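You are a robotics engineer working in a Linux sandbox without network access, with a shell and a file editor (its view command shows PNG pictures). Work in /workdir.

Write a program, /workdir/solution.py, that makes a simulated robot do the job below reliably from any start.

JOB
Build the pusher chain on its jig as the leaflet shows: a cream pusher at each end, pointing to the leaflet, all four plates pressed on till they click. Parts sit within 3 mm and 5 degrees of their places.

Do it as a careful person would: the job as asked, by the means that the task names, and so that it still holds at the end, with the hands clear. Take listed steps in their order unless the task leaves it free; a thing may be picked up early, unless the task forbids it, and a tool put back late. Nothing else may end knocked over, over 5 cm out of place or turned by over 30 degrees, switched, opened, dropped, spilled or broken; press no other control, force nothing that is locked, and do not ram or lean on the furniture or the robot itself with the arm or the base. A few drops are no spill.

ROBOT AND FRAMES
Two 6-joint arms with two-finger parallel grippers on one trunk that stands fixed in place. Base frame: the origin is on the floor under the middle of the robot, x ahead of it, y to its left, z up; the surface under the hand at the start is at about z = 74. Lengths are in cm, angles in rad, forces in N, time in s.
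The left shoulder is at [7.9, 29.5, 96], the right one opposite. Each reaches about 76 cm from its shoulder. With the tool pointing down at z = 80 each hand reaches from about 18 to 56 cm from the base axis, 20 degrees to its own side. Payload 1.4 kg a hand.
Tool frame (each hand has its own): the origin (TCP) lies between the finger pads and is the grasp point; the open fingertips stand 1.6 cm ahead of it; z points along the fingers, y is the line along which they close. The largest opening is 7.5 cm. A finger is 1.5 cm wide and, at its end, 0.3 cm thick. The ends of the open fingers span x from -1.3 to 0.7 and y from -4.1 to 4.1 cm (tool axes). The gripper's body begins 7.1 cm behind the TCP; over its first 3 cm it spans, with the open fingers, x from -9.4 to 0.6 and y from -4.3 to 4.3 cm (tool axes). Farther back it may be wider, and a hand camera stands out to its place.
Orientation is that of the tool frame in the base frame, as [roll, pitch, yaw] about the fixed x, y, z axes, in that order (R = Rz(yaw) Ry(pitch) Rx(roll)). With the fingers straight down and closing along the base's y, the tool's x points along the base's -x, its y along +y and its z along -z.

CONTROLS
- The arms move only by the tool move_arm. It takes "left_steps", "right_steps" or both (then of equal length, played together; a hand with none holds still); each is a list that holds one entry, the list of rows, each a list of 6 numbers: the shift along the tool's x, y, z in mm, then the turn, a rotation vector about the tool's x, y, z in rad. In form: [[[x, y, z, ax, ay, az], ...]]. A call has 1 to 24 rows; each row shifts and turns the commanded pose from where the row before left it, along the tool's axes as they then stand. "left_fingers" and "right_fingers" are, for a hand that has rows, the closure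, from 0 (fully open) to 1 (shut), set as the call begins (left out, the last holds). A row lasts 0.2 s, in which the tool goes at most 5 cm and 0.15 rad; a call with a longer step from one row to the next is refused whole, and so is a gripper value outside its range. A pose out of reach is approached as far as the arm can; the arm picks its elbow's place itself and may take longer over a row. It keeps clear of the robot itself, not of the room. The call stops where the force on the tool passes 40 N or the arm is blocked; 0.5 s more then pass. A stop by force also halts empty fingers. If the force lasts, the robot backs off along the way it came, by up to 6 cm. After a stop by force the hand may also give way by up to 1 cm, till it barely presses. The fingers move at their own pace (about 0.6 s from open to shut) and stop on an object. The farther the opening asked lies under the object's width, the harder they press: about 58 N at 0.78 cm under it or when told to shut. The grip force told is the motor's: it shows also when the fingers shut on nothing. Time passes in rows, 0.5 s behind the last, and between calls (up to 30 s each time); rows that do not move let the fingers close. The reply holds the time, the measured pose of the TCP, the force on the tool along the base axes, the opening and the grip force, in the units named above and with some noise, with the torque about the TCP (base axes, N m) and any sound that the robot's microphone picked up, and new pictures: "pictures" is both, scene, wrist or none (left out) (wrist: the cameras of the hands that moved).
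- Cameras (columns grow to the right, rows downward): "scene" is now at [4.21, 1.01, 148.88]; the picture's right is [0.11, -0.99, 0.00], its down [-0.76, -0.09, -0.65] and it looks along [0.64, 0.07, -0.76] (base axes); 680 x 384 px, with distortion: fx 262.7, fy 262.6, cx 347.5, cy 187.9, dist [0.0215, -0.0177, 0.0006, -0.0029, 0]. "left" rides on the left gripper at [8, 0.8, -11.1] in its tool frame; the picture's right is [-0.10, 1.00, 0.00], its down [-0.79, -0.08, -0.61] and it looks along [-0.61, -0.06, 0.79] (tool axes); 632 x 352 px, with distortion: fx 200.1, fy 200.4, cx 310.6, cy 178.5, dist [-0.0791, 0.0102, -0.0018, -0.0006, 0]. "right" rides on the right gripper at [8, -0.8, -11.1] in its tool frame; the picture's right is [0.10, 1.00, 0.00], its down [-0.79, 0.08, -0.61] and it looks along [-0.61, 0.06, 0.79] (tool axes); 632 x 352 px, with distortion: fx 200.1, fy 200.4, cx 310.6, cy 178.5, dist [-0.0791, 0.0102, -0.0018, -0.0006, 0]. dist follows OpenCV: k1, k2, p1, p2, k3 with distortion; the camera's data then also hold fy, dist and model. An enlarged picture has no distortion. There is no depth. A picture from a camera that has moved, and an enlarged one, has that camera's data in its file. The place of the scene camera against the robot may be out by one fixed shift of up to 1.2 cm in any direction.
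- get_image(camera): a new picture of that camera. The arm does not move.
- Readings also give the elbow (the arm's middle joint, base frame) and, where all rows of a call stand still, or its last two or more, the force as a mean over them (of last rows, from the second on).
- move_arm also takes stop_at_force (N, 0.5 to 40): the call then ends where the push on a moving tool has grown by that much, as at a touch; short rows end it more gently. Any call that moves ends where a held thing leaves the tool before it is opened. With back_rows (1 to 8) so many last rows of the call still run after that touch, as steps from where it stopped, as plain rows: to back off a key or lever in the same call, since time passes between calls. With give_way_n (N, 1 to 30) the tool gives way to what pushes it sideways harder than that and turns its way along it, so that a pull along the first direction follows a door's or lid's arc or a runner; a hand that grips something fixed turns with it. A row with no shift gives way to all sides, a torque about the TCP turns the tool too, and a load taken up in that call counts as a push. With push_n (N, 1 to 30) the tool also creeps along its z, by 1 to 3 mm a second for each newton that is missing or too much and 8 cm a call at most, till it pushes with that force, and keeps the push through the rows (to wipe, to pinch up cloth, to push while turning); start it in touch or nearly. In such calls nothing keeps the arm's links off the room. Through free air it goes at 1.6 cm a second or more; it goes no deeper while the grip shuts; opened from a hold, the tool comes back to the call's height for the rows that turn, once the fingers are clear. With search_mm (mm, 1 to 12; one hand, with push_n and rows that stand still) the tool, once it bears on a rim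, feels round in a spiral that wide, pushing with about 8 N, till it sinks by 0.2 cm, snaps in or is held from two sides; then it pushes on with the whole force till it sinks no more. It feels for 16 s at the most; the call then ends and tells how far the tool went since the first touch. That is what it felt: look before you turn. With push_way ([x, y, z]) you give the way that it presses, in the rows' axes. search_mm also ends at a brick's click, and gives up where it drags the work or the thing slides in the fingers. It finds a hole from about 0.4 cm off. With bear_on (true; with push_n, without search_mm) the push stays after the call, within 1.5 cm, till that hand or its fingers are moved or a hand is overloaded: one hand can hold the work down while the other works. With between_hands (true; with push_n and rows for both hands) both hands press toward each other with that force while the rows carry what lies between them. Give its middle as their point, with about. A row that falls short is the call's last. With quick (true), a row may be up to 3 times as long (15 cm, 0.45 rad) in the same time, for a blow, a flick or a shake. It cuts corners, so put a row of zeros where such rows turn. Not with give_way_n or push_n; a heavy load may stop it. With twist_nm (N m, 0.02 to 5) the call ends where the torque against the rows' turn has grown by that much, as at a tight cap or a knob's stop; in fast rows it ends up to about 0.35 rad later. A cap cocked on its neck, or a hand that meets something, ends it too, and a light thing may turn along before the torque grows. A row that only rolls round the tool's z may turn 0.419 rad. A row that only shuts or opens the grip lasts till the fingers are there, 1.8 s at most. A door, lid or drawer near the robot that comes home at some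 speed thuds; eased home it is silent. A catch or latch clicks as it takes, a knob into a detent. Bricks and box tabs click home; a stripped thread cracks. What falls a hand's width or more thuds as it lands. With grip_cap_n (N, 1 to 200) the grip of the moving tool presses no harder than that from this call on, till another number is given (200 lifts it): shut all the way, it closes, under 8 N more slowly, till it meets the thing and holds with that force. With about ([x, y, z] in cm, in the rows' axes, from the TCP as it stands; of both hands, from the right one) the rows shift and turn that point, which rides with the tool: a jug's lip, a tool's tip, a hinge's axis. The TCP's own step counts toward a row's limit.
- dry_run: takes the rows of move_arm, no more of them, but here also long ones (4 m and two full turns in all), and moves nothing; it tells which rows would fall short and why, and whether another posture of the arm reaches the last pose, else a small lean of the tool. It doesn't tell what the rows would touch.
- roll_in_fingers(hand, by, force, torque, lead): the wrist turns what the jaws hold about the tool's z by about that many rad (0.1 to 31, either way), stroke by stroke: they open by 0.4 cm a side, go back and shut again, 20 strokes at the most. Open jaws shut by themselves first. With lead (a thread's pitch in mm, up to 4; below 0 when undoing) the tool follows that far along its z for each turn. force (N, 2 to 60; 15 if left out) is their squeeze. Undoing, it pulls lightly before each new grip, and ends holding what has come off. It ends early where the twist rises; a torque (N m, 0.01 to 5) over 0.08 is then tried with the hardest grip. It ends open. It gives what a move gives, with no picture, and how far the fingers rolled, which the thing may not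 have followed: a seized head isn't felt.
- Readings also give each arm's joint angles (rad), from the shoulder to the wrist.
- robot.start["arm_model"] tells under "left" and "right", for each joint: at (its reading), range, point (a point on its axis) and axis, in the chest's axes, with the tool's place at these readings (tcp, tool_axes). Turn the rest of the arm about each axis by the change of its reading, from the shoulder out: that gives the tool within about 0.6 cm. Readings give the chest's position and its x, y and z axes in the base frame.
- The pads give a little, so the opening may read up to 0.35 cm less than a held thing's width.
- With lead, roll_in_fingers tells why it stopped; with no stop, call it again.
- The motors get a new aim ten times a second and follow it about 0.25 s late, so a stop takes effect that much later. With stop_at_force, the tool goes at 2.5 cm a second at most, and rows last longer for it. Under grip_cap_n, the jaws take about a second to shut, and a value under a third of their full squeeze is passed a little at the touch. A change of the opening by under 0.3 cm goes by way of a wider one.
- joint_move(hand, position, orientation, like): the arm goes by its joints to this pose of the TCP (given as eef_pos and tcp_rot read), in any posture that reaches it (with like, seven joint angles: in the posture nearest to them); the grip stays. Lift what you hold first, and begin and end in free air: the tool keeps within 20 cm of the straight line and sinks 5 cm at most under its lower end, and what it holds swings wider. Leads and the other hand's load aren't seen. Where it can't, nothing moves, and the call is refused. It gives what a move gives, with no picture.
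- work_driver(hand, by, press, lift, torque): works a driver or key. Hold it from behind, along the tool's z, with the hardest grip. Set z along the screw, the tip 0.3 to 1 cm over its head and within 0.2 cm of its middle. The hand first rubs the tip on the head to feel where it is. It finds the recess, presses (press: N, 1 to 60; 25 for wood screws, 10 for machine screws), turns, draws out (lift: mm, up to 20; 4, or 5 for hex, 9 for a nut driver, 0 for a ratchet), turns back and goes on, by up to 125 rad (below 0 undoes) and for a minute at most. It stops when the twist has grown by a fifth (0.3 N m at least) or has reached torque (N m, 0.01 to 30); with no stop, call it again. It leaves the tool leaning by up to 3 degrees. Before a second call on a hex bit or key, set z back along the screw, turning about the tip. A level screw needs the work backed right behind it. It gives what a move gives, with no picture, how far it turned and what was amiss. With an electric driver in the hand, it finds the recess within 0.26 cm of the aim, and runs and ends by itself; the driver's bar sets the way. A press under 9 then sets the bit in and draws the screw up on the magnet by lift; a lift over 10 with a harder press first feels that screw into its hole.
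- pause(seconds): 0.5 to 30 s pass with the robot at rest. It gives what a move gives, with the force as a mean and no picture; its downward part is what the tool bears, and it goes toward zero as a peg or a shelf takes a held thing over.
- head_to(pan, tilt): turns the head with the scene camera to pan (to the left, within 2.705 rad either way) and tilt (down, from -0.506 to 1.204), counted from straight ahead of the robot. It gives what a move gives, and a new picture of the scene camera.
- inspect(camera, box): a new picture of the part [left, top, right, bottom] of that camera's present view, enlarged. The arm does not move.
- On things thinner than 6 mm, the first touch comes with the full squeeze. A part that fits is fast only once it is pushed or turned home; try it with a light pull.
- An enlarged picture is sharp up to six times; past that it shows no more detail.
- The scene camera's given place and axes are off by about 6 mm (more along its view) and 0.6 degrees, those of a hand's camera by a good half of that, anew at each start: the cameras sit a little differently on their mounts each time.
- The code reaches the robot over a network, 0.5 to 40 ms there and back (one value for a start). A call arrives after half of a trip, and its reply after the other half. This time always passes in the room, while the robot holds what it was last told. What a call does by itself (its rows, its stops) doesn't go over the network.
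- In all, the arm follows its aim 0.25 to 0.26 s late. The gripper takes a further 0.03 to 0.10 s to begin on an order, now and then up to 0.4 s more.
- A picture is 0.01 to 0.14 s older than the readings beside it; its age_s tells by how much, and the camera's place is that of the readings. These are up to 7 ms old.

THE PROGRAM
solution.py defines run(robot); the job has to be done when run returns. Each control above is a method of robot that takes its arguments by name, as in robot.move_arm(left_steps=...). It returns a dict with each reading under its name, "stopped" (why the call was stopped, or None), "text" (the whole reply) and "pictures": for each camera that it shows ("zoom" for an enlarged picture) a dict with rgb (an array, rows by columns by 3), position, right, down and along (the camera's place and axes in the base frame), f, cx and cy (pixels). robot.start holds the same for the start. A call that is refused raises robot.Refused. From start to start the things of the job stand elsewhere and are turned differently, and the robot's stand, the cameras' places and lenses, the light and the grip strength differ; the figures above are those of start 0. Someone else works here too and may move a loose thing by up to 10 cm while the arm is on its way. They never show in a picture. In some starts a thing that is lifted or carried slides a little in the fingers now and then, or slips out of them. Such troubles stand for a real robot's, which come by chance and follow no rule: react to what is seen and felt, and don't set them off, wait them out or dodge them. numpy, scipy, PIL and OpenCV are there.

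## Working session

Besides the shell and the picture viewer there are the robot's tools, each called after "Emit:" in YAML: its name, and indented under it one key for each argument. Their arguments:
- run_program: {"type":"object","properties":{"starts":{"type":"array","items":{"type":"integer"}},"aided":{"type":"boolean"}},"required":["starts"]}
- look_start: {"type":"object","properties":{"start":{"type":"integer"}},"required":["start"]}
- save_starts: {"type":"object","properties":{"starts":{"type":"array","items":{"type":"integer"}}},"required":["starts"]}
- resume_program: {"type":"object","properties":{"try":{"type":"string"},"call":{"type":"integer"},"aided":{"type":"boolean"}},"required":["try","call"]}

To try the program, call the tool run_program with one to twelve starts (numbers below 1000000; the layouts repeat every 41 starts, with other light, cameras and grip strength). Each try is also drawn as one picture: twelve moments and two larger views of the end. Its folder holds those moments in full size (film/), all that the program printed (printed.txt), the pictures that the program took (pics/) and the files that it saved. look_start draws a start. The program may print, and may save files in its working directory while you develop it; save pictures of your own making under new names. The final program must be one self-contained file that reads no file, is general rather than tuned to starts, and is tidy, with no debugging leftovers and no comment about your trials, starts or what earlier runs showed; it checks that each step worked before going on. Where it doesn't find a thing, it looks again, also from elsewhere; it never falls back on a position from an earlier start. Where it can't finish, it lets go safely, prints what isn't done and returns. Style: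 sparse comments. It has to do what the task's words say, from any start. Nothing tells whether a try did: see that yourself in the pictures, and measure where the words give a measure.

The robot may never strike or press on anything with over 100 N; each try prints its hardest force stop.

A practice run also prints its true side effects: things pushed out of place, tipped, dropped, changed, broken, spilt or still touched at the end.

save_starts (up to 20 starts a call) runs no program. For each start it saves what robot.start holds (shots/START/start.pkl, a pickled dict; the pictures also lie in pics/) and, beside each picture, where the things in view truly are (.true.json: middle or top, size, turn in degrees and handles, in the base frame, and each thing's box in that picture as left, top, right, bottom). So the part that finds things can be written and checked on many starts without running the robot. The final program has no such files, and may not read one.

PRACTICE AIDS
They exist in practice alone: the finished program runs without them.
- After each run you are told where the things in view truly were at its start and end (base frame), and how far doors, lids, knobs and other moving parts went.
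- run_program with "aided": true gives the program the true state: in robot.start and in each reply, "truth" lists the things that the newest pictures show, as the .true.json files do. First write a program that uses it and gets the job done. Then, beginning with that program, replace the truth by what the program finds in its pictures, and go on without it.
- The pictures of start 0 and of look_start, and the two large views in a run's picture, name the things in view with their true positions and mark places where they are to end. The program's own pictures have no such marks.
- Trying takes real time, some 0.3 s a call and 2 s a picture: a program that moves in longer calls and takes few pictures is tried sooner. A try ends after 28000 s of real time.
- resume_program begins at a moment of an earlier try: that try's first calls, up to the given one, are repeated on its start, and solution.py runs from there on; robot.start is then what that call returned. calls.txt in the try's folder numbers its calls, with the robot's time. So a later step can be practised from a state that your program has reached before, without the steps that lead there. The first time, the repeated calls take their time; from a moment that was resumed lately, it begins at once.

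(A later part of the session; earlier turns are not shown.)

```bash
cd /workdir && cp -r src bak/src_c11a && cat src/f_model.py && cat src/l_plan.py
```

```text
# ---------------------------------------------------------------- where a hand truly is

BACKLASH = np.array([0.14, 0.026, 0, 0, 0.058, 0.043]) * DEG
VIEW_NOISE = spread(0.09, 0.1, 0.17, 0.08)


class Calibration:
    """Joint offsets, sag, base shift and camera mount of one arm, learnt from pictures of known things."""

    def __init__(self, side):
        self.side, self.mount = side, mount(side)
        offsets = [(0, 0.2), (-0.12, 0.15), (1.0, 0.65), (0.33, 2.3), (0, 1.15), (0, 2.3)]
        sags = [(0.24, 0.09), (-0.58, 0.06), (1.26, 0.45), (1.0, 0.25)]
        angles = offsets + sags + [(0, 0.15), (-0.9, 0.3), (0, 0.45), (0, 0.21), (0, 0.18), (0, 0.2)]
        lengths = [(0, 1.25), (0, 0.55), (-0.08, 0.12), (0, 0.14), (0, 0.25), (0, 0.5)]
        self.values, sigma = np.r_[np.array(angles) * DEG, lengths].T
        self.cov = np.diag(sigma ** 2)

    def base(self, values):
        return moved(np.eye(4), np.r_[values[16:19], values[10:13]], shoulder(self.side))

    def hand(self, q, play=0.0, values=None):
        values = self.values if values is None else values
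        X, points, axes = chain(self.side, q)
        weight = points[[4, 4, 4, 4]] + np.outer([0, 0, 1, 1], X[:3, 3] - points[4]) * 0.4
        lever = (np.cross(UP, weight - points[1:5]) * axes[1:5]).sum(1) / 10
        return self.base(values) @ forward(self.side, q + values[:6] + np.r_[0, values[6:10] * lever, 0] - BACKLASH * play)

    def lens(self, values=None):
        values = self.values if values is None else values
        return self.mount @ pose(values[19:22], rot(values[13:16]))

    def joints(self, X):
        wanted = joints_for(self.side, inv(self.base(self.values)) @ X)
        q = wanted - self.values[:6]
        for _ in range(2):
            q = q + wanted - joints_for(self.side, inv(self.base(self.values)) @ self.hand(q))
        return q

    def rough_joints(self, poses):
        return joints_for(self.side, inv(self.base(self.values)) @ poses) - self.values[:6]

    def slopes(self, camera, pivot):
        """How the camera's pose, a function of the values, moves about the pivot with each of them."""
        now = camera(self.values)
        return np.array([twist_between(now, camera(self.values + d), pivot) for d in np.eye(22) * 1e-4]).T / 1e-4

    def learn(self, shape, X, view, camera, pivot, noise, least, others=()):
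        A = self.slopes(camera, pivot)
        cov = A @ self.cov @ A.T * 2 + noise
        found = best_fit(4, least + 0.2, shape, X, [view], cov, others, pivot, rounds=3)
        miss = twist_between(X, found.X, pivot)
        print("learn", self.side, round(found.score, 2), found.count, miss, miss @ np.linalg.solve(cov, miss))  #DBG
        if found.score < least or found.count < 40 or miss @ np.linalg.solve(cov, miss) > 40:
            return False
        soften = np.linalg.inv(np.eye(6) + found.info @ noise)
        self.cov = np.linalg.inv(np.linalg.inv(self.cov) + A.T @ soften @ found.info @ A)
        self.values = self.values - self.cov @ A.T @ soften @ (found.info + np.linalg.inv(cov)) @ miss
        return True


# ---------------------------------------------------------------- planning a transfer

DETOUR = 1.5
SLIDE = {PLAIN: 3.3, PIN: 4.5, INNER: 4.0, PUSHER: 4.5}
LINK = np.array([(-HALF, 0, 0), (HALF, 0, 0)])


class Move:
    """An arm takes a part by a grasp and sets it down at the pose X, a seat or a free spot, for the sake of the part goal."""

    def __init__(self, part, cost=np.inf, arm=None, grasp=None, X=None, seat=None):
        self.part, self.cost, self.arm, self.grasp, self.X, self.seat = part, cost, arm, grasp, X, seat
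        self.goal = part

    @property
    def start(self):
        return self.part.X @ self.grasp.start


def behind(x, y):
    return (x > BASE[0] - 2) & (x < BASE[1] + 2) & (y > BASE[3])


def free_spots(bench, kind, terrain, count):
    """Level places for a part on the table or the rack, with the cost of lying near the table's edge."""
    n = 8000
    poses = np.tile(bench.jig, (n, 1, 1))
    poses[:, :3, :3] = Rotation.from_rotvec(np.outer(RNG.integers(24, size=n) * 15 * DEG, UP)).as_matrix()
    poses[:, :2, 3] += np.c_[RNG.uniform(-24, 6, n), RNG.normal(0, 25, n)]
    points = surface_points(kind)[::2] @ poses[:, :3, :3].swapaxes(1, 2) + poses[:, None, :3, 3]
    high, low = terrain.under(points, 1.0).max(1), terrain.under(points, -0.5).min(1)
    poses[:, 2, 3] = low
    level = (high - low < 0.03) & (low < TABLE + 0.7) & (bench.table.under(points, -2.0).min(1) > 0)
    chosen = np.flatnonzero(level & ~behind(*apply(inv(bench.jig), points).T[:2]).any(0))[:count]
    return poses[chosen], 0.6 * (1 - bench.table.under(points[chosen], -5.0).min(1))


def covered(part, terrain):
    points = apply(part.X, surface_points(part.kind))
    return (terrain.under(points, -0.1) > points[:, 2] + 0.5).mean()


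def plan(bench, part, seats):
    """The cheapest next move of a part toward one of the seats; with no seats, to any free spot."""
    grasps, seats = (righting_grasps(part.kind), ()) if part.lying else (grasps_of(part.kind), seats)
    terrain = bench.terrain(part)
    seats = [seat for seat in seats if covered(Part(seat.kind, bench.jig @ seat.pose(seat.release)), terrain) < 0.05]
    G, width, risk, start, span, rest = (np.array([getattr(g, name) for g in grasps])
                                         for name in ("G", "width", "risk", "start", "span", "rest"))
    doubt = 20 * max(covered(part, terrain) - 0.05, 0) + part.failures
    whims = np.random.default_rng(part.failures).random((2, len(G))) * min(part.failures, 3)
    take, give, best = {}, {}, Move(part)
    for arm, whim in zip(bench.arms, whims):
        take[arm] = risk + grasp_costs(arm, part.X @ start, span, terrain) + doubt + whim
        give[arm] = np.full(len(G), np.inf)
        for seat in seats:
            for turn in seat.turns:
                X = bench.jig @ seat.pose(seat.release, turn)
                cost = grasp_costs(arm, X @ G, width, terrain) + risk
                give[arm] = np.minimum(give[arm], cost)
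                g = np.argmin(take[arm] + cost)
                if take[arm][g] + cost[g] < best.cost:
                    best = Move(part, take[arm][g] + cost[g], arm, grasps[g], X, seat)
    least = min(t.min() for t in take.values())
    if best.cost <= least + DETOUR or least == np.inf:
        return best
    spots, edge = free_spots(bench, part.kind, terrain, 400)
    edge += 0.01 * np.linalg.norm(spots[:, :2, 3] - (part.X[:2, 3] + bench.jig[:2, 3]) / 2, axis=1)

    def leg(costs, at, exact):
        """For each spot, the least cost over arms and grasps, and which arm and grasp have it."""
        table = np.full((len(at), len(bench.arms), len(G)), np.inf)
        for a, arm in enumerate(bench.arms):
            some = np.argsort(costs[arm])[:min(np.isfinite(costs[arm]).sum(), 60)]
            poses = at[:, None] @ rest[some] @ G[some]
            there = grasp_costs(arm, poses[0], width[some], terrain) if exact else reach_cost(arm, poses)
            table[:, a, some] = costs[arm][some] + there
        table = table.reshape(len(at), -1)
        return table.min(1), table.argmin(1)

    def both(at, exact):
        first, which = leg(take, at, exact)
        second = leg({arm: give[arm] + risk for arm in give}, at, exact)[0].clip(max=30) if seats else 0
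        return first + second + DETOUR, which

    bound = both(spots, False)[0] + edge if len(spots) else []
    for i in np.argsort(bound)[:40]:
        if bound[i] >= best.cost:
            break
        cost, which = both(spots[i:i + 1], True)
        a, g = divmod(which[0], len(G))
        if cost[0] + edge[i] < best.cost:
            best = Move(part, cost[0] + edge[i], bench.arms[a], grasps[g], spots[i] @ rest[g])
    return best


def slides(bench, part):
    """Moves that draw a part over level ground under the shut fingertips, which bear behind its middle lest it tip."""
    terrain, points, touches = bench.terrain(part), surface_points(part.kind), touches_of(part.kind)
    G, width, risk = (np.array([getattr(t, name) for t in touches]) for name in ("G", "width", "risk"))
    whims = np.random.default_rng(part.failures).random(8) * min(part.failures, 3)
    for way, length in itertools.product(range(8), (1.5, 3.0, 6.0)):
        heading = bench.jig[:3, :3] @ rz(way * 45 * DEG)[:, 0]
        path = np.array([shifted(part.X, heading * d) for d in np.linspace(0, length, 7)])
        end, rear = apply(path[-1], points), pose(-0.4 * heading @ part.X[:3, :3] * (part.kind == INNER))
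        level = np.abs(terrain.under(end, 0.3) - part.X[2, 3]).max() < 0.3 and bench.table.under(end, -1.0).all()
        if level and terrain.depth(path[1:], points, -0.1).max() < 0.3:
            costs = np.max([[grasp_costs(arm, X @ rear @ G, width, terrain) for arm in bench.arms] for X in path[::3]], 0)
            a, g = np.unravel_index(np.argmin(costs + risk), costs.shape)
            cost = SLIDE[part.kind] + costs[a, g] + risk[g] + 0.1 * length + whims[way]
            yield Move(part, cost, bench.arms[a], Grasp(rear @ G[g], 0.0, risk[g]), path[-1])


def best_move(bench, part, seats):
    """The part's own next move, a slide to where it is easier to grasp, or the move of a neighbour which is in its way."""
    best = plan(bench, part, seats)
    for other in bench.neighbours(part) if best.cost > 2 * DETOUR else ():
        without = copy.copy(bench)
        without.parts = [p for p in bench.parts if p is not other]
        then = plan(without, part, seats).cost + 1
        if then + DETOUR < best.cost:
            move = plan(bench, other, ())
            move.cost, move.goal = move.cost + then, part
            best = min(best, move, key=lambda m: m.cost)
    for move in slides(bench, part) if tilt_of(part.X) < 4 * DEG and best.cost > SLIDE[part.kind] + 2 else ():
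        if move.cost + 1 < best.cost:
            here, part.X = part.X, move.X
            move.cost, part.X = move.cost + plan(bench, part, seats).cost, here
            best = min(best, move, key=lambda m: m.cost)
    return best


class Seat:
    """A place in the chain, in the jig's frame. A part coming down may first touch at entry and is let go at release."""

    def __init__(self, kind, x, z, entry, release):
        self.kind, self.x, self.z, self.entry, self.release = kind, x, z, entry, release
        self.turns = (0,) if kind == PUSHER else (0, np.pi)

    def pose(self, z=None, turn=0):
        return pose([self.x, 0, self.z if z is None else z], rz(turn))

    def misfit(self, jig, X):
        """How far a part at X lies beside this seat, and how far its highest edge lies above it."""
        D = inv(jig @ self.pose()) @ X
        ends = [apply(D @ pose(R=rz(turn)), LINK) - LINK for turn in self.turns]
        aside = min(np.linalg.norm(miss[:, :2], axis=1).max() for miss in ends)
        return aside, apply(D, lift_to(stadium(HALF, RADIUS, 2), 0))[:, 2].max()

    def takes(self, jig, X):
        """Whether a part at X is in this seat, or for a plate, on its pins and ready to be pressed."""
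        aside, proud = self.misfit(jig, X)
        most = {PIN: (0.2, 0.2), INNER: (0.4, 0.55)}.get(self.kind, (0.4 - 0.3 * proud, 0.9))
        return aside < most[0] and -0.5 < proud < most[1]


PIN_SEATS = [Seat(PIN, x, FLOOR, FRAME, FLOOR) for x in POCKETS]
INNER_SEATS = [Seat(INNER, x + PITCH, FLOOR + PLATE, FLOOR + PIN_TOP, FLOOR + PLATE) for x in POCKETS]
PLAIN_SEATS = [Seat(PLAIN, x, FLOOR + SHOULDER, FLOOR + PIN_TOP, FLOOR + 2.42) for x in POCKETS[1:3]]
PUSHER_SEATS = [Seat(PUSHER, x, FLOOR + SHOULDER, FLOOR + PIN_TOP, FLOOR + 2.42) for x in POCKETS[::3]]
STAGES = PIN_SEATS, INNER_SEATS, PLAIN_SEATS, PUSHER_SEATS


def astray(bench, part):
    """Whether a part lies on its side, on the jig, or behind it, where the growing chain would bar the hand."""
    x, y, _ = apply(inv(bench.jig) @ part.X, surface_points(part.kind)).T
    return part.lying or (((x > BASE[0] - 0.5) & (x < BASE[1] + 0.5) & (y > BASE[2] + 0.5)) | behind(x, y)).any()
```

```bash
cd /workdir && cat src/m_work.py; for s in 6 18 2; do echo == $s; grep -E 'SLIDE|slide |TRUTH|Setback|no slides' runs/026_start$s/log.txt | cut -c1-200; done; cat e14.py
```

```text
# ---------------------------------------------------------------- picking and placing

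class Grip:
    """A part in a hand; H is its pose in the tool's frame."""

    def __init__(self, move):
        self.arm, self.part, self.width, self.H = move.arm, move.part, move.grasp.width, inv(move.grasp.G)
        self.part.X = move.start @ self.H
        skew = (2.0 if self.part.kind == PLAIN else 1.4) * DEG
        self.slack = np.array([0.25, 0.05, 0.2, skew, 5 * DEG, 6 * DEG if self.width < 1 else skew])
        self.asked, self.clicks = max(self.width - 1.2, 0), self.arm.clicks

    @property
    def X(self):
        return self.arm.T @ self.H

    @property
    def holds(self):
        return self.width - 0.5 < self.arm.gap < self.width + 0.3

    def tool_for(self, X):
        return X @ inv(self.H)

    @twice
    def check(self):
        self.measure(self.arm.look(apply(self.X, MIDDLE[self.part.kind]), 7))

    def measure(self, view):
        """Finds how the part sits in the fingers, where it may have slid."""
        arm, part, X = self.arm, self.part, self.X
        if not self.holds:
            raise Setback(f"the {part.kind} is no longer between the fingers")

        def worth(found):
            jump = twist_between(self.H, inv(arm.T) @ found.X, np.zeros(3)) / self.slack
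            edge_on = part.kind in (PLAIN, PUSHER) and unit(view.X[:3, 3] - found.X[:3, 3]) @ found.X[:3, 2] < 0.1
            return found.score - 0.005 * jump @ jump - edge_on

        found, R, tcp = Fit(X), np.kron(np.eye(2), arm.T[:3, :3]), arm.T[:3, 3]
        for slack in (self.slack, self.slack * (2.8, 1.5, 2.8, 1.5, 2.8, 1.5)):
            if worth(found) < 0.7:
                again = best_fit(3, 0.7, part.shape, X, [view], R * slack ** 2 @ R.T, pivot=tcp, rounds=3, worth=worth)
                found = again if worth(again) > worth(found) + 0.02 else found
        log(f"in hand {found.score:.2f} share {found.share:.2f} gap {arm.gap} d {twist_between(self.H, inv(arm.T) @ found.X, np.zeros(3)) * [10, 10, 10, 57, 57, 57]}", view, [(part.shape, found.X)])  #DBG
        if found.score < (0.3 if part.lying else 0.5):
            raise Setback(f"the {part.kind} does not sit in the fingers as it should")
        self.H = inv(arm.T) @ found.X

    def make_sure_of_room(self, X, terrain):
        if terrain.depth(self.tool_for(X), BULK, 0.5) > 0:
            raise Setback(f"the hand has no room with the {self.part.kind} as it is held")

    def carry(self, X, terrain):
        self.make_sure_of_room(X, terrain)
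        self.arm.travel(self.tool_for(X), terrain, apply(self.H, surface_points(self.part.kind)))

    def lower(self, X):
        self.arm.glide(self.tool_for(raised(X, 0.5)), 0.5)
        self.arm.servo(0.15, 0.2)
        self.arm.glide(self.tool_for(raised(X, -0.3)), 0.3, 1)

    def let_go(self, X):
        arm = self.arm
        arm.fingers(self.width + SLACK)
        arm.grip, self.part.X, self.part.cov, self.part.checked = None, X, spread(0.25, 0.2, 3, 3), False
        arm.glide(shifted(self.tool_for(X), backward(arm.goal) * 3.5), 0.7, 1)


def approach(bench, move, seats):
    """Brings a hand over a part, and plans anew from what the hand's camera sees of it and its neighbours."""
    wanted, seen = move.goal, []
    while move.cost < np.inf:
        bench.focus = move.part
        bench.park(but=move.arm)
        move.arm.travel(shifted(move.start, backward(move.start) * 4.5), bench.terrain(), opening=move.grasp.span + SLACK)
        if move.part in seen:
            return move
        seen.append(move.part)
        bench.confirm(move.arm, move.part)
        bench.check_neighbours(move.arm, move.part)
        move = best_move(bench, wanted, seats)
    bench.focus = wanted
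    raise Setback(f"no hand can get at one {wanted.kind}")


def pick(bench, move):
    arm, part, back, clicks = move.arm, move.part, backward(move.start), move.arm.clicks
    arm.servo(0.15, 0.4)
    arm.glide(shifted(move.start, back * 1.8))
    arm.servo(0.1, 0.3)
    bench.confirm(arm, part)
    T = move.start
    arm.glide(shifted(T, back * 0.7), 0.5)
    arm.servo(0.08, 0.2)
    touches = bench.terrain(part).depth(T, finger_points(move.grasp.span + SLACK), -0.1) > -0.05
    arm.glide(raised(T, -0.1 if touches else 0), 0.4)
    arm.servo(0.08, 0.08, tries=5)
    miss = arm.T[:3, 3] - T[:3, 3]
    most = 0.6 if part.failures > 1 else 0.42
    if miss[2] > most or abs(miss @ T[:3, 1]) > most or np.linalg.norm(miss[:2]) > 0.7:
        log(f"blocked {miss * 10}")  #DBG
        raise Setback(f"the fingers do not get round the {part.kind}")
    arm.grip = grip = Grip(move)
    arm.fingers(grip.asked)
    log(f"shut gap {arm.gap} for {grip.width} touches {touches} miss {twist_between(T, arm.T) * [10, 10, 10, 57, 57, 57]} F {arm.force}")  #DBG
    if not grip.holds or arm.clicks > clicks:
        arm.fingers(move.grasp.span + SLACK)
        arm.grip = None
        raise Setback(f"the fingers have missed the {part.kind}")
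    arm.glide(shifted(T, back * (4.5 if astray(bench, part) else 2.5)), 0.6, 1)
    grip.check()
    return grip


def set_down(bench, grip, X):
    grip.carry(raised(X, 2.0), bench.terrain(grip.part))
    grip.arm.servo(0.2, 0.4)
    grip.check()
    grip.make_sure_of_room(X, bench.terrain(grip.part))
    grip.lower(X)
    grip.let_go(X)


def slide(bench, move):
    """Draws a part along under the shut fingertips; where it ends up is then looked for anew."""
    arm, T, end = move.arm, move.start, move.X @ move.grasp.G
    bench.mishaps.append(copy.copy(move.part))
    bench.surveyed = None
    arm.glide(raised(T, 0.5), 0.7, opening=0)
    arm.servo(0.1, 0.15)
    arm.glide(raised(T, -0.4), 0.3, 1)
    lead = arm.lead
    arm.bear_down(2)
    log(f"slide from {twist_between(T, arm.T) * [10, 10, 10, 57, 57, 57]} F {arm.force}")  #DBG
    arm.glide(raised(end, -0.4), 0.25, 1)
    arm.servo(0.3, np.inf, np.inf, 5)
    log(f"slide to {twist_between(end, arm.T) * [10, 10, 10, 57, 57, 57]} F {arm.force}")  #DBG
    arm.lead = lead
    arm.glide(raised(end, 3.5), 0.5, 1)


def site_shape(bench):
    shape = Shape(0.15)
    shape.add(FIXTURE, np.eye(4))
    for part in bench.parts:
        if part.seat:
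            shape.add(part.shape, part.seat.pose(), thin=3)
    return shape


def sight_jig(bench, view, jig, seat, slack, part, X):
    """The jig's pose as this arm sees it near the seat, with the part at X in the way."""
    pivot, shape = apply(jig, (seat.x, 0, FLOOR + 1)), site_shape(bench)
    others = [(part.shape, X), *things(p for p in bench.loose() if p is not part)]
    found = best_fit(3, 0.65, shape, jig, [view], slack, others, pivot)
    log(f"jig {found.score:.2f} n {found.count} d {twist_between(jig, found.X, pivot) * [10, 10, 10, 57, 57, 57]}", view, [(shape, found.X)], others)  #DBG
    if found.score < 0.35:
        raise Setback("the hand's camera does not make out the jig")
    return found.X


@twice
def sight_both(bench, grip, seat, jig, slack):
    view = grip.arm.look(apply(jig, (seat.x, 0, seat.entry)), 10)
    grip.measure(view)
    return sight_jig(bench, view, jig, seat, slack, grip.part, grip.X)


def line_up(bench, grip, seat, turn, jig):
    """Holds the part just over its seat, and returns the jig's pose as the arm sees it there."""
    arm = grip.arm
    for height, slack in ((2.2, spread(0.25, 0.25, 0.3, 0.4)), (0.6, spread(0.08, 0.08, 0.15, 0.2))):
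        arm.glide(grip.tool_for(jig @ seat.pose(seat.entry + height, turn)), 0.6)
        arm.servo(0.15, 0.2)
        jig = sight_both(bench, grip, seat, jig, slack)
        grip.make_sure_of_room(bench.jig @ seat.pose(seat.release, turn), bench.terrain(grip.part))
    arm.glide(grip.tool_for(jig @ seat.pose(seat.entry + 0.17, turn)), 0.3)
    for _ in range(3):
        arm.servo(0.15, 0.12)
        arm.trim(grip.H[:3, 3], 0.016 if seat.kind == PIN else 0.028)
        if arm.caught or grip.X[2, 3] - TABLE < seat.entry + 0.5:
            break
    return jig


def slide_down(grip, seat, turn, jig, retry):
    """Works an inner link past the shoulders of its pins, bearing on them lightly, and tells whether it is down."""
    def lower(z, wiggle=False):
        nudge = RNG.uniform(-1, 1, 6) * (0.1, 0.1, 0, 0, 0, 0.02) * wiggle
        grip.arm.glide(grip.tool_for(moved(jig @ seat.pose(z, turn), nudge)), 0.35)
        state(grip, jig, seat, turn, f"down {z - seat.z:.2f}")  #DBG
        return seat.misfit(jig, grip.X)

    for depth in np.r_[np.arange(-0.3, 0.4, 0.2), np.arange(0.5, 1.45, 0.1)]:
        aside, proud = lower(FLOOR + SHOULDER - depth, depth > (0 if retry else 0.55))
        if aside > 0.35 or proud < 1.4:
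            break
        grip.arm.trim(grip.H[:3, 3], 0.025, 5)
    if aside > 0.35 or proud > 1.65:
        return False
    if lower(seat.z - 0.1)[1] > 0.3:
        lower(seat.z - 0.6)
    return lower(seat.z - 0.1)[1] < 0.8


def insert(bench, grip, seat, X):
    """Lets the part go into its seat; returns the jig's pose as the arm sees it."""
    arm, jig, turn = grip.arm, bench.jig, 0 if (inv(bench.jig) @ X)[0, 0] > 0 else np.pi
    grip.carry(jig @ seat.pose(seat.entry + 2.2, turn), bench.terrain(grip.part))
    for retry in range(4):
        jig = line_up(bench, grip, seat, turn, jig)
        state(grip, jig, seat, turn, "over")  #DBG
        if seat.kind == INNER:
            ready = slide_down(grip, seat, turn, jig, retry)
        else:
            ready = arm.caught or seat.misfit(jig, grip.X)[0] < 0.1
        if ready:
            grip.let_go(jig @ seat.pose(seat.release, turn))
            return jig
    raise Setback(f"the {seat.kind} does not go into its place")


@twice
def examine(bench, arm, part, seat, jig):
    """Finds a part that has been let go at its seat; returns how well it matches, and the jig's pose as the arm sees it."""
    view = arm.look(apply(jig, (seat.x, 0, seat.entry)), 9)
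    jig = sight_jig(bench, view, jig, seat, spread(0.1, 0.1, 0.15, 0.2), part, part.X)
    others, slack = [(site_shape(bench), raised(jig, -0.15))], spread(0.15, 0.2, {PIN: 4, INNER: 0.7}.get(part.kind, 2), 2)
    found = best_fit(3, 0.75, part.shape, part.X, [view], slack, others, part.middle, rounds=3)
    D = inv(jig @ seat.pose()) @ found.X  #DBG
    log(f"examine {found.score:.2f} {D[:3, 3] * 10} rot {rotvec(D[:3, :3] @ rz(0 if D[0, 0] > 0 else np.pi)) / DEG}", view, [(part.shape, found.X)], others)  #DBG
    if found.score < 0.35:
        raise Setback(f"the {part.kind} is not where it was let go")
    part.X = found.X
    return found.score, jig


def pressing_pose(bench, arm, part, seat):
    """The shut fingertips' pose on top of a plate, in the jig's frame."""
    top, terrain = BAR_TOP if part.kind == PUSHER else PLATE, bench.terrain(part)
    ways = list(itertools.product(np.arange(4) * 90 * DEG, PITCHES))
    local = seat.pose(seat.release) @ np.array([hold((0, 0, top), closing, pitch, top) for closing, pitch in ways])
    poses = bench.jig @ local
    cost = reach_cost(arm, poses) + [(pitch / 0.5) ** 2 for _, pitch in ways]
    cost[(terrain.depth(poses, BULK, 1.0) > -0.7) | (terrain.depth(poses, finger_points(0.0), 0.2) > -0.1)] = np.inf
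    if cost.min() == np.inf:
        raise Setback(f"the fingertips cannot get at the {part.kind}")
    return local[np.argmin(cost)]


def press(bench, arm, part, seat, jig):
    """Presses a plate with the shut fingertips, ever harder, until it has clicked; False if it is not on its pins."""
    local, clicks = pressing_pose(bench, arm, part, seat), arm.clicks
    arm.travel(raised(jig @ local, 2.5), bench.terrain(), opening=0)
    arm.servo(0.2, 0.3)
    score, jig = examine(bench, arm, part, seat, jig)
    if score > 0.7 and not seat.takes(jig, part.X):
        return False
    T = jig @ local
    arm.glide(raised(T, 0.4), 0.5)
    arm.servo(0.08, 0.15)
    arm.glide(raised(T, -0.4), 0.3, 1)
    lead = arm.lead
    for force in range(4, 25, 4):
        if T[2, 3] - arm.T[2, 3] > 0.6 + 0.02 * force:
            break
        arm.bear_down(4)
        log(f"   force {force} off {jig[:3, :3].T @ (arm.T[:3, 3] - T[:3, 3]) * 10} F {arm.force} clicks {arm.clicks}")  #DBG
        if arm.clicks > clicks and force >= 8:
            break
    arm.lead = lead
    arm.glide(raised(T, 0.5), 0.3)
    arm.glide(raised(T, 3.5), 1.0, 1)
    if not bench.spare_clicks():
        raise Setback(f"the {part.kind} has not clicked")
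    return True


def seat_part(bench, arm, part, seat, X):
    """Puts a part in its seat, unless it lies there already, and makes sure that it is home."""
    home, plate, clicks = False, part.kind in (PLAIN, PUSHER), arm.clicks
    try:
        jig = insert(bench, arm.grip, seat, X) if arm.grip else bench.jig
        if plate:
            home = arm.clicks > clicks or press(bench, arm, part, seat, jig)
        else:
            jig = examine(bench, arm, part, seat, jig)[1]
            home = seat.takes(jig, part.X)
    finally:
        if home or (plate and arm.clicks > clicks):
            part.seat, part.X = seat, bench.jig @ seat.pose()
        if not part.seat: log("NOT SEATED")  #DBG
    part.failures += not part.seat
== 6
TRUTH before [68.4, -5.6, 74.9] yaw -169.0 tilt 0
== SLIDE inner link right [67.4  -6.4  73.84] by [0.01 1.5  0.  ] in part [0.3  1.47 0.  ] tool z [ 0.69  0.13 -0.71] cost 5.2
slide from [ 2.05  0.77  0.91  0.3  -0.43  0.  ] F [-4.33 -0.76  3.98]
slide to [ 1.94  0.81  0.63  0.95 -1.33 -0.18] F [4.9 0.8 1.7]
TRUTH after [68.3, -5.6, 74.9] yaw -169.0 tilt 0
TRUTH before [68.3, -5.6, 74.9] yaw -169.0 tilt 0
== SLIDE inner link right [67.33 -6.36 73.86] by [0.01 3.   0.  ] in part [0.59 2.94 0.01] tool z [ 0.69  0.13 -0.71] cost 5.6
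slide from [ 2.48  0.95  0.4   0.32 -0.98 -0.  ] F [-1.44 -0.39  3.75]
slide to [ 1.17 -0.4  -3.33  0.25 -0.25  0.27] F [-4.6 -2.   2.7]
TRUTH after [68.4, -5.6, 74.9] yaw -168.0 tilt 0
TRUTH before [55.6, 36.1, 75.4] yaw -145.0 tilt 0
== SLIDE pin link left [54.67 35.93 74.03] by [-6.    0.03  0.  ] in part [-4.9   3.47 -0.03] tool z [ 0.64 -0.29 -0.71] cost 6.1
slide from [ 2.31  0.69 -0.02  0.04  0.08 -0.04] F [-2.45 -0.57  3.93]
slide to [ 0.01  2.02 -3.17  0.64 -0.64  0.45] F [0.1 0.5 0.7]
TRUTH after [55.6, 36.1, 75.4] yaw -144.0 tilt 0
TRUTH before [68.4, -5.6, 74.9] yaw -168.0 tilt 0
== SLIDE inner link right [67.44 -6.41 73.83] by [-1.07 -1.06  0.  ] in part [-1.26 -0.82 -0.01] tool z [ 0.69  0.14 -0.71] cost 5.3
slide from [ 3.06  1.86  0.54  0.33 -0.6   0.04] F [-5.03 -1.55  4.02]
slide to [ 0.67  1.11  0.22  0.95 -1.03  0.02] F [2.5 1.2 1.5]
TRUTH after [68.4, -5.6, 74.9] yaw -168.0 tilt 0
TRUTH before [67.5, -43.3, 74.9] yaw 176.0 tilt 0
== SLIDE inner link right [ 66.29 -44.03  73.93] by [-0.01 -1.5   0.  ] in part [ 0.11 -1.5  -0.01] tool z [ 0.7  -0.06 -0.71] cost 5.2
slide from [ 3.5  -0.18  0.38 -0.05 -0.73  0.08] F [-1.48  0.61  3.56]
slide to [ 2.9  -0.1   0.26 -0.18 -0.97 -0.06] F [1.4 0.2 1.8]
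TRUTH after [67.6, -43.3, 74.9] yaw 176.0 tilt 0
TRUTH before [67.6, -43.3, 74.9] yaw 176.0 tilt 0
== SLIDE inner link right [ 66.3  -44.04  73.93] by [-0.03 -6.    0.  ] in part [ 0.44 -5.98 -0.04] tool z [ 0.7  -0.06 -0.71] cost 6.1
slide from [ 1.05 -1.09  0.32  0.03 -0.42 -0.22] F [-0.21  0.04  3.54]
slide to [ -2.88  -0.3  -14.99   1.01   2.32  -0.28] F [-2.   0.8  1.7]
TRUTH after [67.5, -43.2, 74.9] yaw 176.0 tilt 0
TRUTH before [54.1, 24.6, 75.4] yaw 13.0 tilt 0
== SLIDE pin link left [53.14 24.36 73.97] by [-1.07 -1.06  0.  ] in part [-1.28 -0.79  0.  ] tool z [ 0.48 -0.51 -0.71] cost 5.7
slide from [ 0.48 -0.27 -0.41 -0.13 -0.63 -0.24] F [-0.09 -0.08  3.45]
slide to [ 1.45 -0.11 -0.19 -0.09 -1.14  0.14] F [0.6 0.7 1.3]
TRUTH after [53.1, 24.1, 75.4] yaw 23.0 tilt 0
TRUTH before [67.5, -43.2, 74.9] yaw 176.0 tilt 0
== SLIDE inner link right [ 66.27 -43.94  73.94] by [-4.26 -4.22  0.  ] in part [-3.95 -4.52 -0.05] tool z [ 0.7  -0.06 -0.71] cost 5.7
slide from [ 2.3  -1.23 -0.08  0.02 -0.56  0.19] F [-2.93  0.5   4.4 ]
slide to [ 0.62 -3.58 -9.23  0.11  1.11 -0.51] F [ 3.2 -0.5 -1. ]
TRUTH after [66.7, -45.2, 74.9] yaw 122.0 tilt 90
== 18
TRUTH before [68.2, -47.8, 74.9] yaw -153.0 tilt 0
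== SLIDE inner link right [ 69.87 -47.63  73.87] by [-2.14  2.1   0.  ] in part [-0.91  2.86 -0.04] tool z [ 0.7  -0.02 -0.72] cost 5.3
slide from [ 2.32 -0.78  0.06 -0.13 -0.62 -0.05] F [-2.37  0.36  3.72]
slide to [ -1.68   1.15 -16.43   0.73   2.07   0.12] F [-3.6  0.8  1.8]
TRUTH after [67.8, -46.9, 74.9] yaw -147.0 tilt 90
TRUTH before [56.9, -31.4, 74.9] yaw 179.0 tilt 0
== SLIDE inner link right [ 58.53 -31.49  73.96] by [-2.14  2.1   0.  ] in part [-2.15  2.09  0.01] tool z [ 0.35 -0.62 -0.71] cost 5.3
slide from [ 4.54  0.41  0.99  0.06 -0.62  0.16] F [0.04 0.55 3.48]
slide to [ 2.    1.96 -6.93  0.55  0.15  0.55] F [ 1.5 -0.1 -1. ]
TRUTH after [56.9, -31.4, 74.9] yaw 179.0 tilt 0
TRUTH before [54.2, 32.7, 75.4] yaw 148.0 tilt 0
== SLIDE pin link left [55.11 33.07 73.74] by [-6.   -0.06  0.  ] in part [ 5.11  3.15 -0.06] tool z [ 0.61  0.34 -0.71] cost 6.1
slide from [ 4.17 -0.52  0.32 -0.05 -0.79  0.07] F [-0.7   0.62  3.68]
slide to [ 0.54 -1.05 -3.04 -0.71 -0.5  -0.34] F [ 2.  -0.4 -1.1]
TRUTH after [54.3, 32.7, 75.4] yaw 148.0 tilt 0
TRUTH before [56.9, -31.4, 74.9] yaw 179.0 tilt 0
== SLIDE inner link right [ 58.56 -31.45  73.93] by [-4.2  -4.28  0.  ] in part [-4.16 -4.32 -0.01] tool z [ 0.35 -0.62 -0.71] cost 6.0
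slide from [ 3.51  0.79  0.33 -0.17 -0.75  0.03] F [-1.17 -0.43  3.73]
slide to [ -1.11   0.57 -15.28   1.     1.23   0.23] F [ 3.3  0.4 -0.9]
TRUTH after [55.2, -30.3, 74.9] yaw -179.0 tilt 0
TRUTH before [43.0, -35.3, 74.9] yaw -19.0 tilt 0
== SLIDE inner link right [ 44.58 -35.24  73.97] by [ 0.01 -1.5   0.  ] in part [-0.49  1.42  0.  ] tool z [ 0.53  0.47 -0.71] cost 5.2
slide from [ 1.74  0.43 -0.35  0.48 -1.1   0.39] F [-0.35  0.42  3.37]
slide to [ 1.32  1.37 -0.1   0.5  -0.7   0.3 ] F [-0.8  2.   4. ]
TRUTH after [43.0, -35.3, 74.9] yaw -19.0 tilt 0
TRUTH before [43.0, -35.3, 74.9] yaw -19.0 tilt 0
== SLIDE inner link right [ 44.64 -35.23  73.98] by [ 0.06 -6.    0.  ] in part [-1.95  5.67  0.01] tool z [ 0.53  0.47 -0.71] cost 6.1
slide from [ 3.92  0.61 -0.42  0.49 -0.58  0.04] F [-0.79  0.12  3.43]
slide to [ 0.67  1.96  0.12  1.1   0.22 -0.01] F [-1.3  2.2  3.2]
TRUTH after [43.0, -39.9, 74.9] yaw -19.0 tilt 0
TRUTH before [45.9, 16.9, 75.4] yaw -160.0 tilt 0
== SLIDE pin link left [46.74 17.04 73.67] by [-3.   -0.03  0.  ] in part [-2.82  1.03 -0.04] tool z [ 0.54 -0.45 -0.71] cost 5.8
slide from [ 4.22 -1.29 -0.44 -0.1  -1.15 -0.07] F [-0.2  -0.01  4.01]
slide to [ 2.31  0.9  -0.57  0.02 -1.22  0.51] F [0.6 1.1 0.2]
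TRUTH after [44.5, 16.6, 75.4] yaw -159.0 tilt 0
TRUTH before [43.0, -39.9, 74.9] yaw -19.0 tilt 0
== SLIDE inner link right [ 44.54 -39.76  73.84] by [-4.2  -4.28  0.  ] in part [ 2.63  5.39 -0.03] tool z [ 0.69  0.14 -0.71] cost 5.6
slide from [ 3.61 -0.96 -0.72 -0.16 -0.8   0.27] F [-0.69  0.28  4.49]
slide to [-2.05 -0.75 -7.95 -0.05  1.59 -0.21] F [-0.7  1.1  1.6]
TRUTH after [42.5, -40.4, 74.9] yaw -30.0 tilt 90
== 2
TRUTH before [52.5, -18.2, 74.9] yaw 1.0 tilt 0
== SLIDE inner link right [ 52.42 -18.18  73.97] by [-2.11  2.13  0.  ] in part [-2.1   2.15  0.03] tool z [ 0.61 -0.36 -0.7 ] cost 5.3
slide from [ 3.21  0.68 -0.66  0.36 -1.08  0.02] F [-1.62 -1.02  4.21]
slide to [-1.09 -1.06 -6.14  0.34  0.65  0.31] F [ 1.6  0.5 -0.5]
TRUTH after [52.5, -18.3, 74.9] yaw 4.0 tilt 0
TRUTH before [52.5, -18.3, 74.9] yaw 4.0 tilt 0
== SLIDE inner link right [ 52.8  -18.48  73.66] by [-2.11  2.13  0.  ] in part [-1.95  2.27  0.16] tool z [ 0.42 -0.62 -0.67] cost 5.7
slide from [ 0.8  -0.5   2.64 -0.71 -0.8   0.09] F [0.73 0.78 3.98]
slide to [ 0.36 -0.75 -2.24 -0.33 -0.47 -0.03] F [ 0.8 -1.3  2.9]
TRUTH after [52.4, -18.4, 74.9] yaw 6.0 tilt 0
no slides
TRUTH before [52.4, -18.4, 74.9] yaw 6.0 tilt 0
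== SLIDE inner link right [ 52.72 -18.54  73.65] by [-6.    0.02  0.  ] in part [-5.96  0.66  0.2 ] tool z [ 0.44 -0.6  -0.67] cost 6.0
slide from [ 2.98  0.3   2.57 -0.13 -0.78 -0.11] F [-0.7  -0.3   3.92]
slide to [ -2.42   0.35 -10.59   0.07   1.14  -0.22] F [ 1.32  1.15 -0.9 ]
TRUTH after [48.5, -21.8, 74.9] yaw -104.0 tilt 90
TRUTH before [48.5, -21.8, 74.9] yaw -104.0 tilt 90
Setback one inner link is not where it was seen
TRUTH before [48.5, -21.8, 74.9] yaw -104.0 tilt 90
Setback one inner link is not where it was seen
TRUTH before [54.9, 35.8, 75.4] yaw 143.0 tilt 0
== SLIDE pin link left [54.78 36.36 73.66] by [-0.02 -6.    0.  ] in part [-3.65  4.76 -0.  ] tool z [ 0.65  0.27 -0.71] cost 6.1
slide from [ 5.27  0.55  0.03 -0.03 -0.92  0.  ] F [ 0.09 -0.29  3.43]
slide to [-0.54  2.47 -2.65  1.35  0.3   1.51] F [-0.6  3.2  4.7]
TRUTH after [54.9, 35.8, 75.4] yaw 143.0 tilt 0
TRUTH before [48.5, -21.8, 74.9] yaw -104.0 tilt 90
Setback one inner link is not where it was seen
_run3=run
def slides_test(robot):
    global touches_of
    bench=Bench(robot);bench.prepare();rng=np.random.default_rng(1);_t=touches_of
    touches_of=lambda k:[t for t in _t(k) if abs(t.G[2,1])>.6]
    def truth(kind,X):
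        r=robot.get_image(camera='scene');t=min((t for t in r.get('truth',[]) if t['name']==kind),key=lambda t:np.linalg.norm(t['centre']-X[:3,3]));return f"{t['centre']} yaw {t.get('yaw')} tilt {t.get('tilt')}"
    for k in range(8):
        try:
            free_hands(bench);bench.survey();kind=(INNER,INNER,PIN,INNER)[k%4]
            parts=sorted([p for p in bench.loose() if p.kind==kind and tilt_of(p.X)<8*DEG],key=lambda p:-p.X[0,3])
            part=parts[k//4];moves=[m for m in slides(bench,part) if m.cost<9 and m.X[0,3]<part.X[0,3]+.5]
            if not moves: log('no slides');continue
            m=moves[rng.integers(len(moves))];log('TRUTH before '+truth(kind,part.X))
            bench.park(but=m.arm);m.arm.travel(shifted(m.start,backward(m.start)*4.5),bench.terrain(),opening=1.0);d=m.X[:3,3]-part.X[:3,3]
            bench.confirm(m.arm,part);m.X=shifted(part.X,d)
            log(f'== SLIDE {kind} {m.arm.side} {part.X[:3,3]} by {d} in part {d@part.X[:3,:3]} tool z {m.start[:3,2]} cost {m.cost:.1f}')
            slide(bench,m);bench.park();log('TRUTH after '+truth(kind,m.X))
        except Setback as e: log(f'Setback {e}')
    free_hands(bench);bench.park()
def run(robot):
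    if 'truth' in robot.start and any(np.abs(np.subtract(KEYS[s],robot.start['left_eef_pos'])).sum()<.2 for s in (6,18,2)):
        try:slides_test(robot)
        except Exception:
            import traceback;log('CRASH '+traceback.format_exc())
    else:_run3(robot)
```

```bash
cd /workdir && for s in 129 170; do echo == $s; grep -E '^\S*\s*==|slide |Setback|part inner' runs/026_start$s/log.txt | cut -c1-170; done; cat src/i_grasp.py
```

```text
== 129
  part inner link [36.52 -0.52 74.03] tilt 2 score 0.83
  part inner link [67.82 -6.05 74.04] tilt 2 score 0.81
  part inner link [ 45.22 -38.61  74.09] tilt 2 score 0.81
  part inner link [ 66.45 -43.65  74.06] tilt 2 score 0.77
  part inner link [36.51 -0.52 74.04] tilt 2 score 0.83
  part inner link [ 45.22 -38.6   74.1 ] tilt 2 score 0.81
  part inner link [67.82 -6.05 74.04] tilt 2 score 0.80
  part inner link [ 66.45 -43.65  74.06] tilt 2 score 0.78
== pusher plate [56.88  6.43] right w1.2/1.2 pitch 45 to [46.18 20.82 74.  ] cost 3.3
== inner link [67.73 -6.05] right w1.8/1.8 pitch 45 to [ 62.43 -21.49  74.  ] cost 5.8
== pin link [41.31 23.3 ] left w4.38/4.38 pitch 23 to -10.8 cost 0.8
== pin link [53.78 24.43] left w4.38/4.38 pitch 23 to -3.6 cost 1.2
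== pin link [37.28 41.04] left w4.38/4.38 pitch 38 to 3.6 cost 2.2
== pin link [55.51 36.08] left w4.38/4.38 pitch 8 to [36.61 10.03 74.  ] cost 3.5
== pin link [36.61  9.83] right w4.38/4.38 pitch 23 to 10.8 cost 1.2
  part inner link [36.52 -0.52 74.05] tilt 2 score 0.83
  part inner link [ 62.68 -21.47  74.01] tilt 2 score 0.81
  part inner link [ 45.22 -38.61  74.09] tilt 2 score 0.81
  part inner link [ 66.45 -43.65  74.06] tilt 2 score 0.78
Setback: one inner link is not where it was seen
  part inner link [ 62.67 -21.47  74.02] tilt 2 score 0.81
  part inner link [ 45.22 -38.61  74.09] tilt 2 score 0.81
  part inner link [34.87  6.01 74.3 ] tilt 1 score 0.80
  part inner link [ 66.44 -43.65  74.07] tilt 2 score 0.78
== inner link [34.72  6.2 ] left w1.8/1.8 pitch 14 to -7.200000000000001 cost 0.7
== inner link [ 45.17 -38.84] right w5.4/5.4 pitch 22 to 14.4 cost 2.2
== inner link [ 62.64 -21.54] right w1.8/1.8 pitch 30 to [36.16 12.   74.  ] cost 5.0
== inner link [36.22 12.47] left w1.8/1.8 pitch 30 to 0.0 cost 1.4
== inner link [ 66.56 -43.86] right w1.8/1.8 pitch 38 to [ 56.35 -26.14  74.  ] cost 7.1
== inner link [ 56.53 -26.04] right w5.4/5.4 pitch 30 to 7.2 cost 3.2
== plain plate [46.99  8.19] left w1.8/1.8 pitch 0 to [50.61 17.99 74.  ] cost 3.1
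== plain plate [50.75 18.1 ] left w1.8/1.8 pitch 22 to -3.6 cost 1.4
== plain plate [ 50.02 -18.5 ] right w5.4/5.4 pitch 40 to 3.6 cost 5.8
== pusher plate [46.46 21.17] left w1.2/1.2 pitch 0 to [53.81 19.88 74.  ] cost 2.6
== pusher plate [53.71 19.98] left w1.2/1.2 pitch 23 to -10.8 cost 1.0
== pusher plate [49.32 -9.86] right w1.2/1.2 pitch 15 to [ 42.91 -21.5   74.  ] cost 3.3
== pusher plate [ 42.72 -21.21] right w1.2/1.2 pitch 30 to 10.8 cost 1.5
== 170
  part inner link [37.56 -0.62 74.04] tilt 2 score 0.87
  part inner link [ 46.84 -38.96  74.04] tilt 2 score 0.83
  part inner link [69.14 -6.03 74.08] tilt 2 score 0.82
  part inner link [ 68.51 -44.14  74.  ] tilt 2 score 0.80
  part inner link [37.55 -0.61 74.04] tilt 2 score 0.87
  part inner link [ 46.85 -38.96  74.04] tilt 2 score 0.83
  part inner link [69.14 -6.03 74.08] tilt 2 score 0.82
  part inner link [ 68.52 -44.14  74.  ] tilt 2 score 0.81
== pusher plate [58.13  6.29] right w1.2/1.2 pitch 45 to [ 60.28 -22.19  74.  ] cost 3.3
== inner link [68.94 -6.3 ] right w1.8/1.8 pitch 45 to [ 51.81 -22.55  74.  ] cost 7.0
== pin link [42.4  23.29] left w4.38/4.38 pitch 23 to -10.8 cost 0.8
== pin link [54.82 24.5 ] left w4.38/4.38 pitch 23 to -3.6 cost 1.2
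== pin link [38.44 41.01] left w4.38/4.38 pitch 38 to 3.6 cost 2.2
== pin link [56.35 36.2 ] left w4.38/4.38 pitch 7 to [36.3   9.81 74.  ] cost 3.5
== pin link [36.6   9.55] right w4.38/4.38 pitch 23 to 10.8 cost 1.1
  part inner link [37.54 -0.62 74.06] tilt 2 score 0.87
  part inner link [ 52.32 -22.48  74.04] tilt 2 score 0.84
  part inner link [ 46.85 -38.97  74.04] tilt 2 score 0.83
  part inner link [ 68.52 -44.13  74.  ] tilt 2 score 0.80
== inner link [37.28 -0.52] left w1.8/1.8 pitch 14 to -7.200000000000001 cost 0.7
== inner link [ 52.04 -22.48] right w5.4/5.4 pitch 22 to 14.4 cost 2.2
== inner link [ 46.55 -38.92] right w5.4/5.4 pitch 29 to 7.2 cost 3.2
== inner link [ 67.73 -44.01] right w1.8/1.8 pitch 45 to [39.7  23.17 74.  ] cost 6.0
== inner link [39.71 23.77] left w1.8/1.8 pitch 30 to 0.0 cost 1.4
== plain plate [48.07  8.18] left w1.8/1.8 pitch 0 to [49.62 20.37 74.  ] cost 3.2
== plain plate [49.74 20.4 ] left w1.8/1.8 pitch 23 to -3.6 cost 1.3
== plain plate [ 51.4  -18.62] right w5.4/5.4 pitch 38 to 3.6 cost 5.8
== pusher plate [50.46 -9.97] right w1.2/1.2 pitch 16 to [ 50.22 -20.77  74.  ] cost 3.2
== pusher plate [ 50.26 -20.78] right w1.2/1.2 pitch 30 to 10.8 cost 1.5
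== pusher plate [ 60.79 -22.21] right w1.2/1.2 pitch 29 to [39.86 19.61 74.  ] cost 4.1
== pusher plate [39.85 20.02] left w1.2/1.2 pitch 22 to -10.8 cost 1.0


# ---------------------------------------------------------------- choosing grasps

PITCHES = np.arange(-45, 31, 7.5) * DEG
ALONG, ACROSS = 90 * DEG, 0.0
SLACK = 1.0
MIDDLE = {PIN: (0, 0, 0.8), INNER: (0, 0, 0.9), PLAIN: (0, 0, 0.15), PUSHER: (0, 1.1, 0.4)}


def hold(point, closing, pitch, depth):
    """The tool's pose whose pads are centred on the point, with the fingertips' lowest corner at the depth."""
    R = tool(closing, pitch)
    levels = np.linspace(TIP, -2, 73)
    edges = [np.c_[x, 0 * levels, levels] @ R.T for x in (finger_section(levels, 0)[2], 0 * levels + TIP_FRONT)]
    lowest = min(e[0, 2] for e in edges)
    tip = np.linspace(edges[0][0], edges[1][0], 25)
    sides = [np.r_[tip[::way], e] if e[0, 2] > lowest + 1e-6 else e for e, way in zip(edges, (-1, 1))]
    middle = np.mean([[np.interp(lowest + point[2] - depth, s[:, 2], s[:, i]) for i in (0, 1)] for s in sides], 0)
    return pose([point[0] - middle[0], point[1] - middle[1], depth - lowest], R)


class Grasp:
    """The tool's pose G in a held part's frame, and the pose rest over a free spot in which the part is let go.

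    A skewed grasp starts from another pose and swings the part round.
    """

    def __init__(self, G, width, risk, pivot=(0, 0, 0), skew=0.0, rest=np.eye(4)):
        self.G, self.width, self.risk, self.rest = G, width, risk, rest
        self.start = moved(G, np.r_[0, 0, 0, UP * skew], np.array(pivot))
        self.span = round(width / np.cos(skew) + 1.9 * abs(np.tan(skew)), 2)


def clears(kind, G, width):
    return SHAPES[kind].gap(apply(G, finger_points(width + SLACK))).min() > 0.12


@functools.cache
def grasps_of(kind):
    ways = {
        PIN: [((0, 0, 1.3), ALONG, 0.65, 4.38, 0, 0)]
        + [((x, 0, 1.3), a * DEG, 0.65, 0.78, 1.2, 0) for x in (-HALF, HALF) for a in range(0, 180, 20)],
        INNER: [((0, 0, 1.4), ALONG, 0.55, 5.4, 0.4, 0)]
        + [((x, 0, 1.4), ACROSS, 0.45, 1.8, 0.5 * abs(x) + abs(skew) / 10, skew * DEG)
           for x in (0, -1.5, 1.5) for skew in (0, -20, 20, -40, 40)],
        PLAIN: [((x, 0, max(d, -0.05) + 0.17), closing, d, width, risk + 0.3 * abs(x) + extra, 0)
                for x, closing, width, risk in (*((x, ACROSS, 1.8, 0) for x in (0, -1, 1)), (0, ALONG, 5.4, 0.8))
                for d, extra in ((-0.15, 0), (0, 0.15), (0.1, 1.5))]
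        + [((0, 0, 0.17), ACROSS, 0, 1.8, 4, skew * DEG) for skew in (-30, 30)],
        PUSHER: [((0, y, 0.9), ALONG, 0.48, 1.2, 0.2 * abs(y - 1.9), 0) for y in (0.6, 1.9, 3.2, 4.5)]
        + [((0, 3.8, 0.9), ALONG, 0.48, 1.2, 4, skew * DEG) for skew in (-30, 30)],
    }[kind]
    found = []
    for (point, closing, depth, width, risk, skew), pitch, turn in itertools.product(ways, PITCHES, (0, np.pi)):
        G = hold(point, closing + turn, pitch, depth)
        if clears(kind, G, width) and (not skew or pitch < -25 * DEG):
            lean = (pitch / (30 * DEG)) ** 2 * (0.7 if pitch < 0 else 0.3) * (1.7 if kind in (PLAIN, INNER) else 1)
            found.append(Grasp(G, width, risk + lean, point, skew))
    return found


@functools.cache
def righting_grasps(kind):
    """Grasps of a link on its side. Let go nearly upright, it falls onto its plate; held across, it stays as it is."""
    lying, found = ON_ITS_SIDE[kind], []
    ways = {
        PIN: [((0, 0, 0.15), ALONG, 0.3, 5.4, 0)] + [((x, 0, 1.5), ALONG, 0.17, 0.78, 2) for x in (-HALF, HALF)],
        INNER: [((0, 0, 0.9), ALONG, 0.3, 5.4, 0), ((0, 0, 0.9), ACROSS, 0.6, 1.8, 1)],
    }[kind]
    for (point, closing, depth, width, risk), pitch, turn in itertools.product(ways, PITCHES, (0, np.pi)):
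        G = inv(lying) @ hold(apply(lying, point), closing + turn, pitch, depth)
        for last in (PITCHES[[0, 1, 6, -2, -1]] if closing == ALONG else [pitch]) if clears(kind, G, width) else ():
            rest = pose(R=tool(closing + turn, last) @ G[:3, :3].T)
            lowest = min(apply(rest, surface_points(kind))[:, 2].min(),
                         apply(rest @ G, finger_points(width))[:, 2].min() - 0.2)
            lean = min(tilt_of(rest), np.pi - tilt_of(rest) if kind == INNER else np.pi) / DEG
            cost = risk + np.clip((lean - (35 if kind == PIN else 25)) / 5, 0, 5) + 0.5 * (pitch ** 2 + last ** 2)
            found.append(Grasp(G, width, cost, rest=shifted(rest, -np.r_[apply(rest, MIDDLE[kind])[:2], lowest])))
    return found


@functools.cache
def touches_of(kind):
    """Poses of the shut fingertips on top of a part. Leaning sideways, they reach farther than any grasp."""
    top, found = {INNER: INNER_TOP, PUSHER: BAR_TOP}.get(kind, PLATE), []
    leans = [(pitch, 0) for pitch in (15, 0, -15, -30, -45)] + [(0, roll) for roll in (-55, -45, -30, 30, 45, 55)]
    for yaw, (pitch, roll) in itertools.product(range(0, 360, 30), leans):
        R = tool(yaw * DEG, pitch * DEG, roll * DEG)
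        tips = finger_points(0.0) @ R.T
        G = pose(UP * top - tips[tips[:, 2] < tips[:, 2].min() + 0.01].mean(0), R)
        if clears(kind, raised(G, 0.3), -SLACK):
            found.append(Grasp(G, 0.0, (pitch ** 2 + roll ** 2) / 45 ** 2))
    return found


def reach_cost(arm, poses):
    """Rises as the poses, or those 5 cm above them, come near the arm's limits or its own shoulder."""
    above = poses.copy()
    above[..., 2, 3] += 5
    q = np.stack([arm.cal.rough_joints(poses), arm.cal.rough_joints(above)])
    room = np.minimum(leeway(q), (q[..., 2] - 0.58) * 0.6).min(0)
    lens = (poses @ (10.4, 0, -12.5, 1))[..., :2]
    column = np.linalg.norm(lens - shoulder(arm.side)[:2], axis=-1)
    cost = 0.8 * (1 - room / 0.25).clip(0) ** 2 + 30 * (0.05 - room).clip(0)
    cost += 0.25 * (15 - column).clip(0) + 2 * (q[0, ..., 2] - 2.45).clip(0)
    return np.where((leeway(q).min(0) > 0.05) & (column > 9.5), cost, np.inf)


def room_cost(terrain, poses, widths):
    """Rises as the open fingers come near anything; infinite where the hand does not fit."""
    cost = np.where(terrain.depth(poses, BULK, 1.0) > -0.7, np.inf, 0.0)
    for width in np.unique(widths):
        these = np.flatnonzero((widths == width) & np.isfinite(cost))
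        shut = terrain.depth(poses[these], finger_points(width), 0.1)
        depths = [terrain.depth(poses[these], finger_points(width + SLACK), grow) for grow in (0.1, 0.3, 0.5)]
        cost[these] += np.where((shut > 0.09) | (depths[0] > 0.22), np.inf, 0)
        cost[these] += 6 * (depths[0] - 0.07).clip(0) + 1.2 * (depths[1] > 0.2) + 0.3 * (depths[2] > 0.2)
    return cost


def trunk_cost(arm, X):
    """The robot keeps the hand, as if it were wide open, off its trunk and shoulder."""
    if X[0, 3] > 32:
        return 0.0
    hull = apply(forward(arm.side, arm.cal.rough_joints(X)), np.r_[BULK, finger_points(OPEN)[::3]])
    gap = min(TRUNK.gap(hull).min(), np.linalg.norm(hull[:, :2] - shoulder(arm.side)[:2], axis=1).min() - 6.5)
    return 1.5 * max(2.2 - gap, 0) if gap > 0.7 else np.inf


def grasp_costs(arm, poses, widths, terrain):
    cost = reach_cost(arm, poses)
    able = np.flatnonzero(np.isfinite(cost))
    cost[able] += room_cost(terrain, poses[able], widths[able]) + [trunk_cost(arm, X) for X in poses[able]]
    return cost


def backward(T):
    """The way out of a grasp: as near to straight up as the pads allow."""
    return unit(UP - T[:3, 1] * T[2, 1])
```

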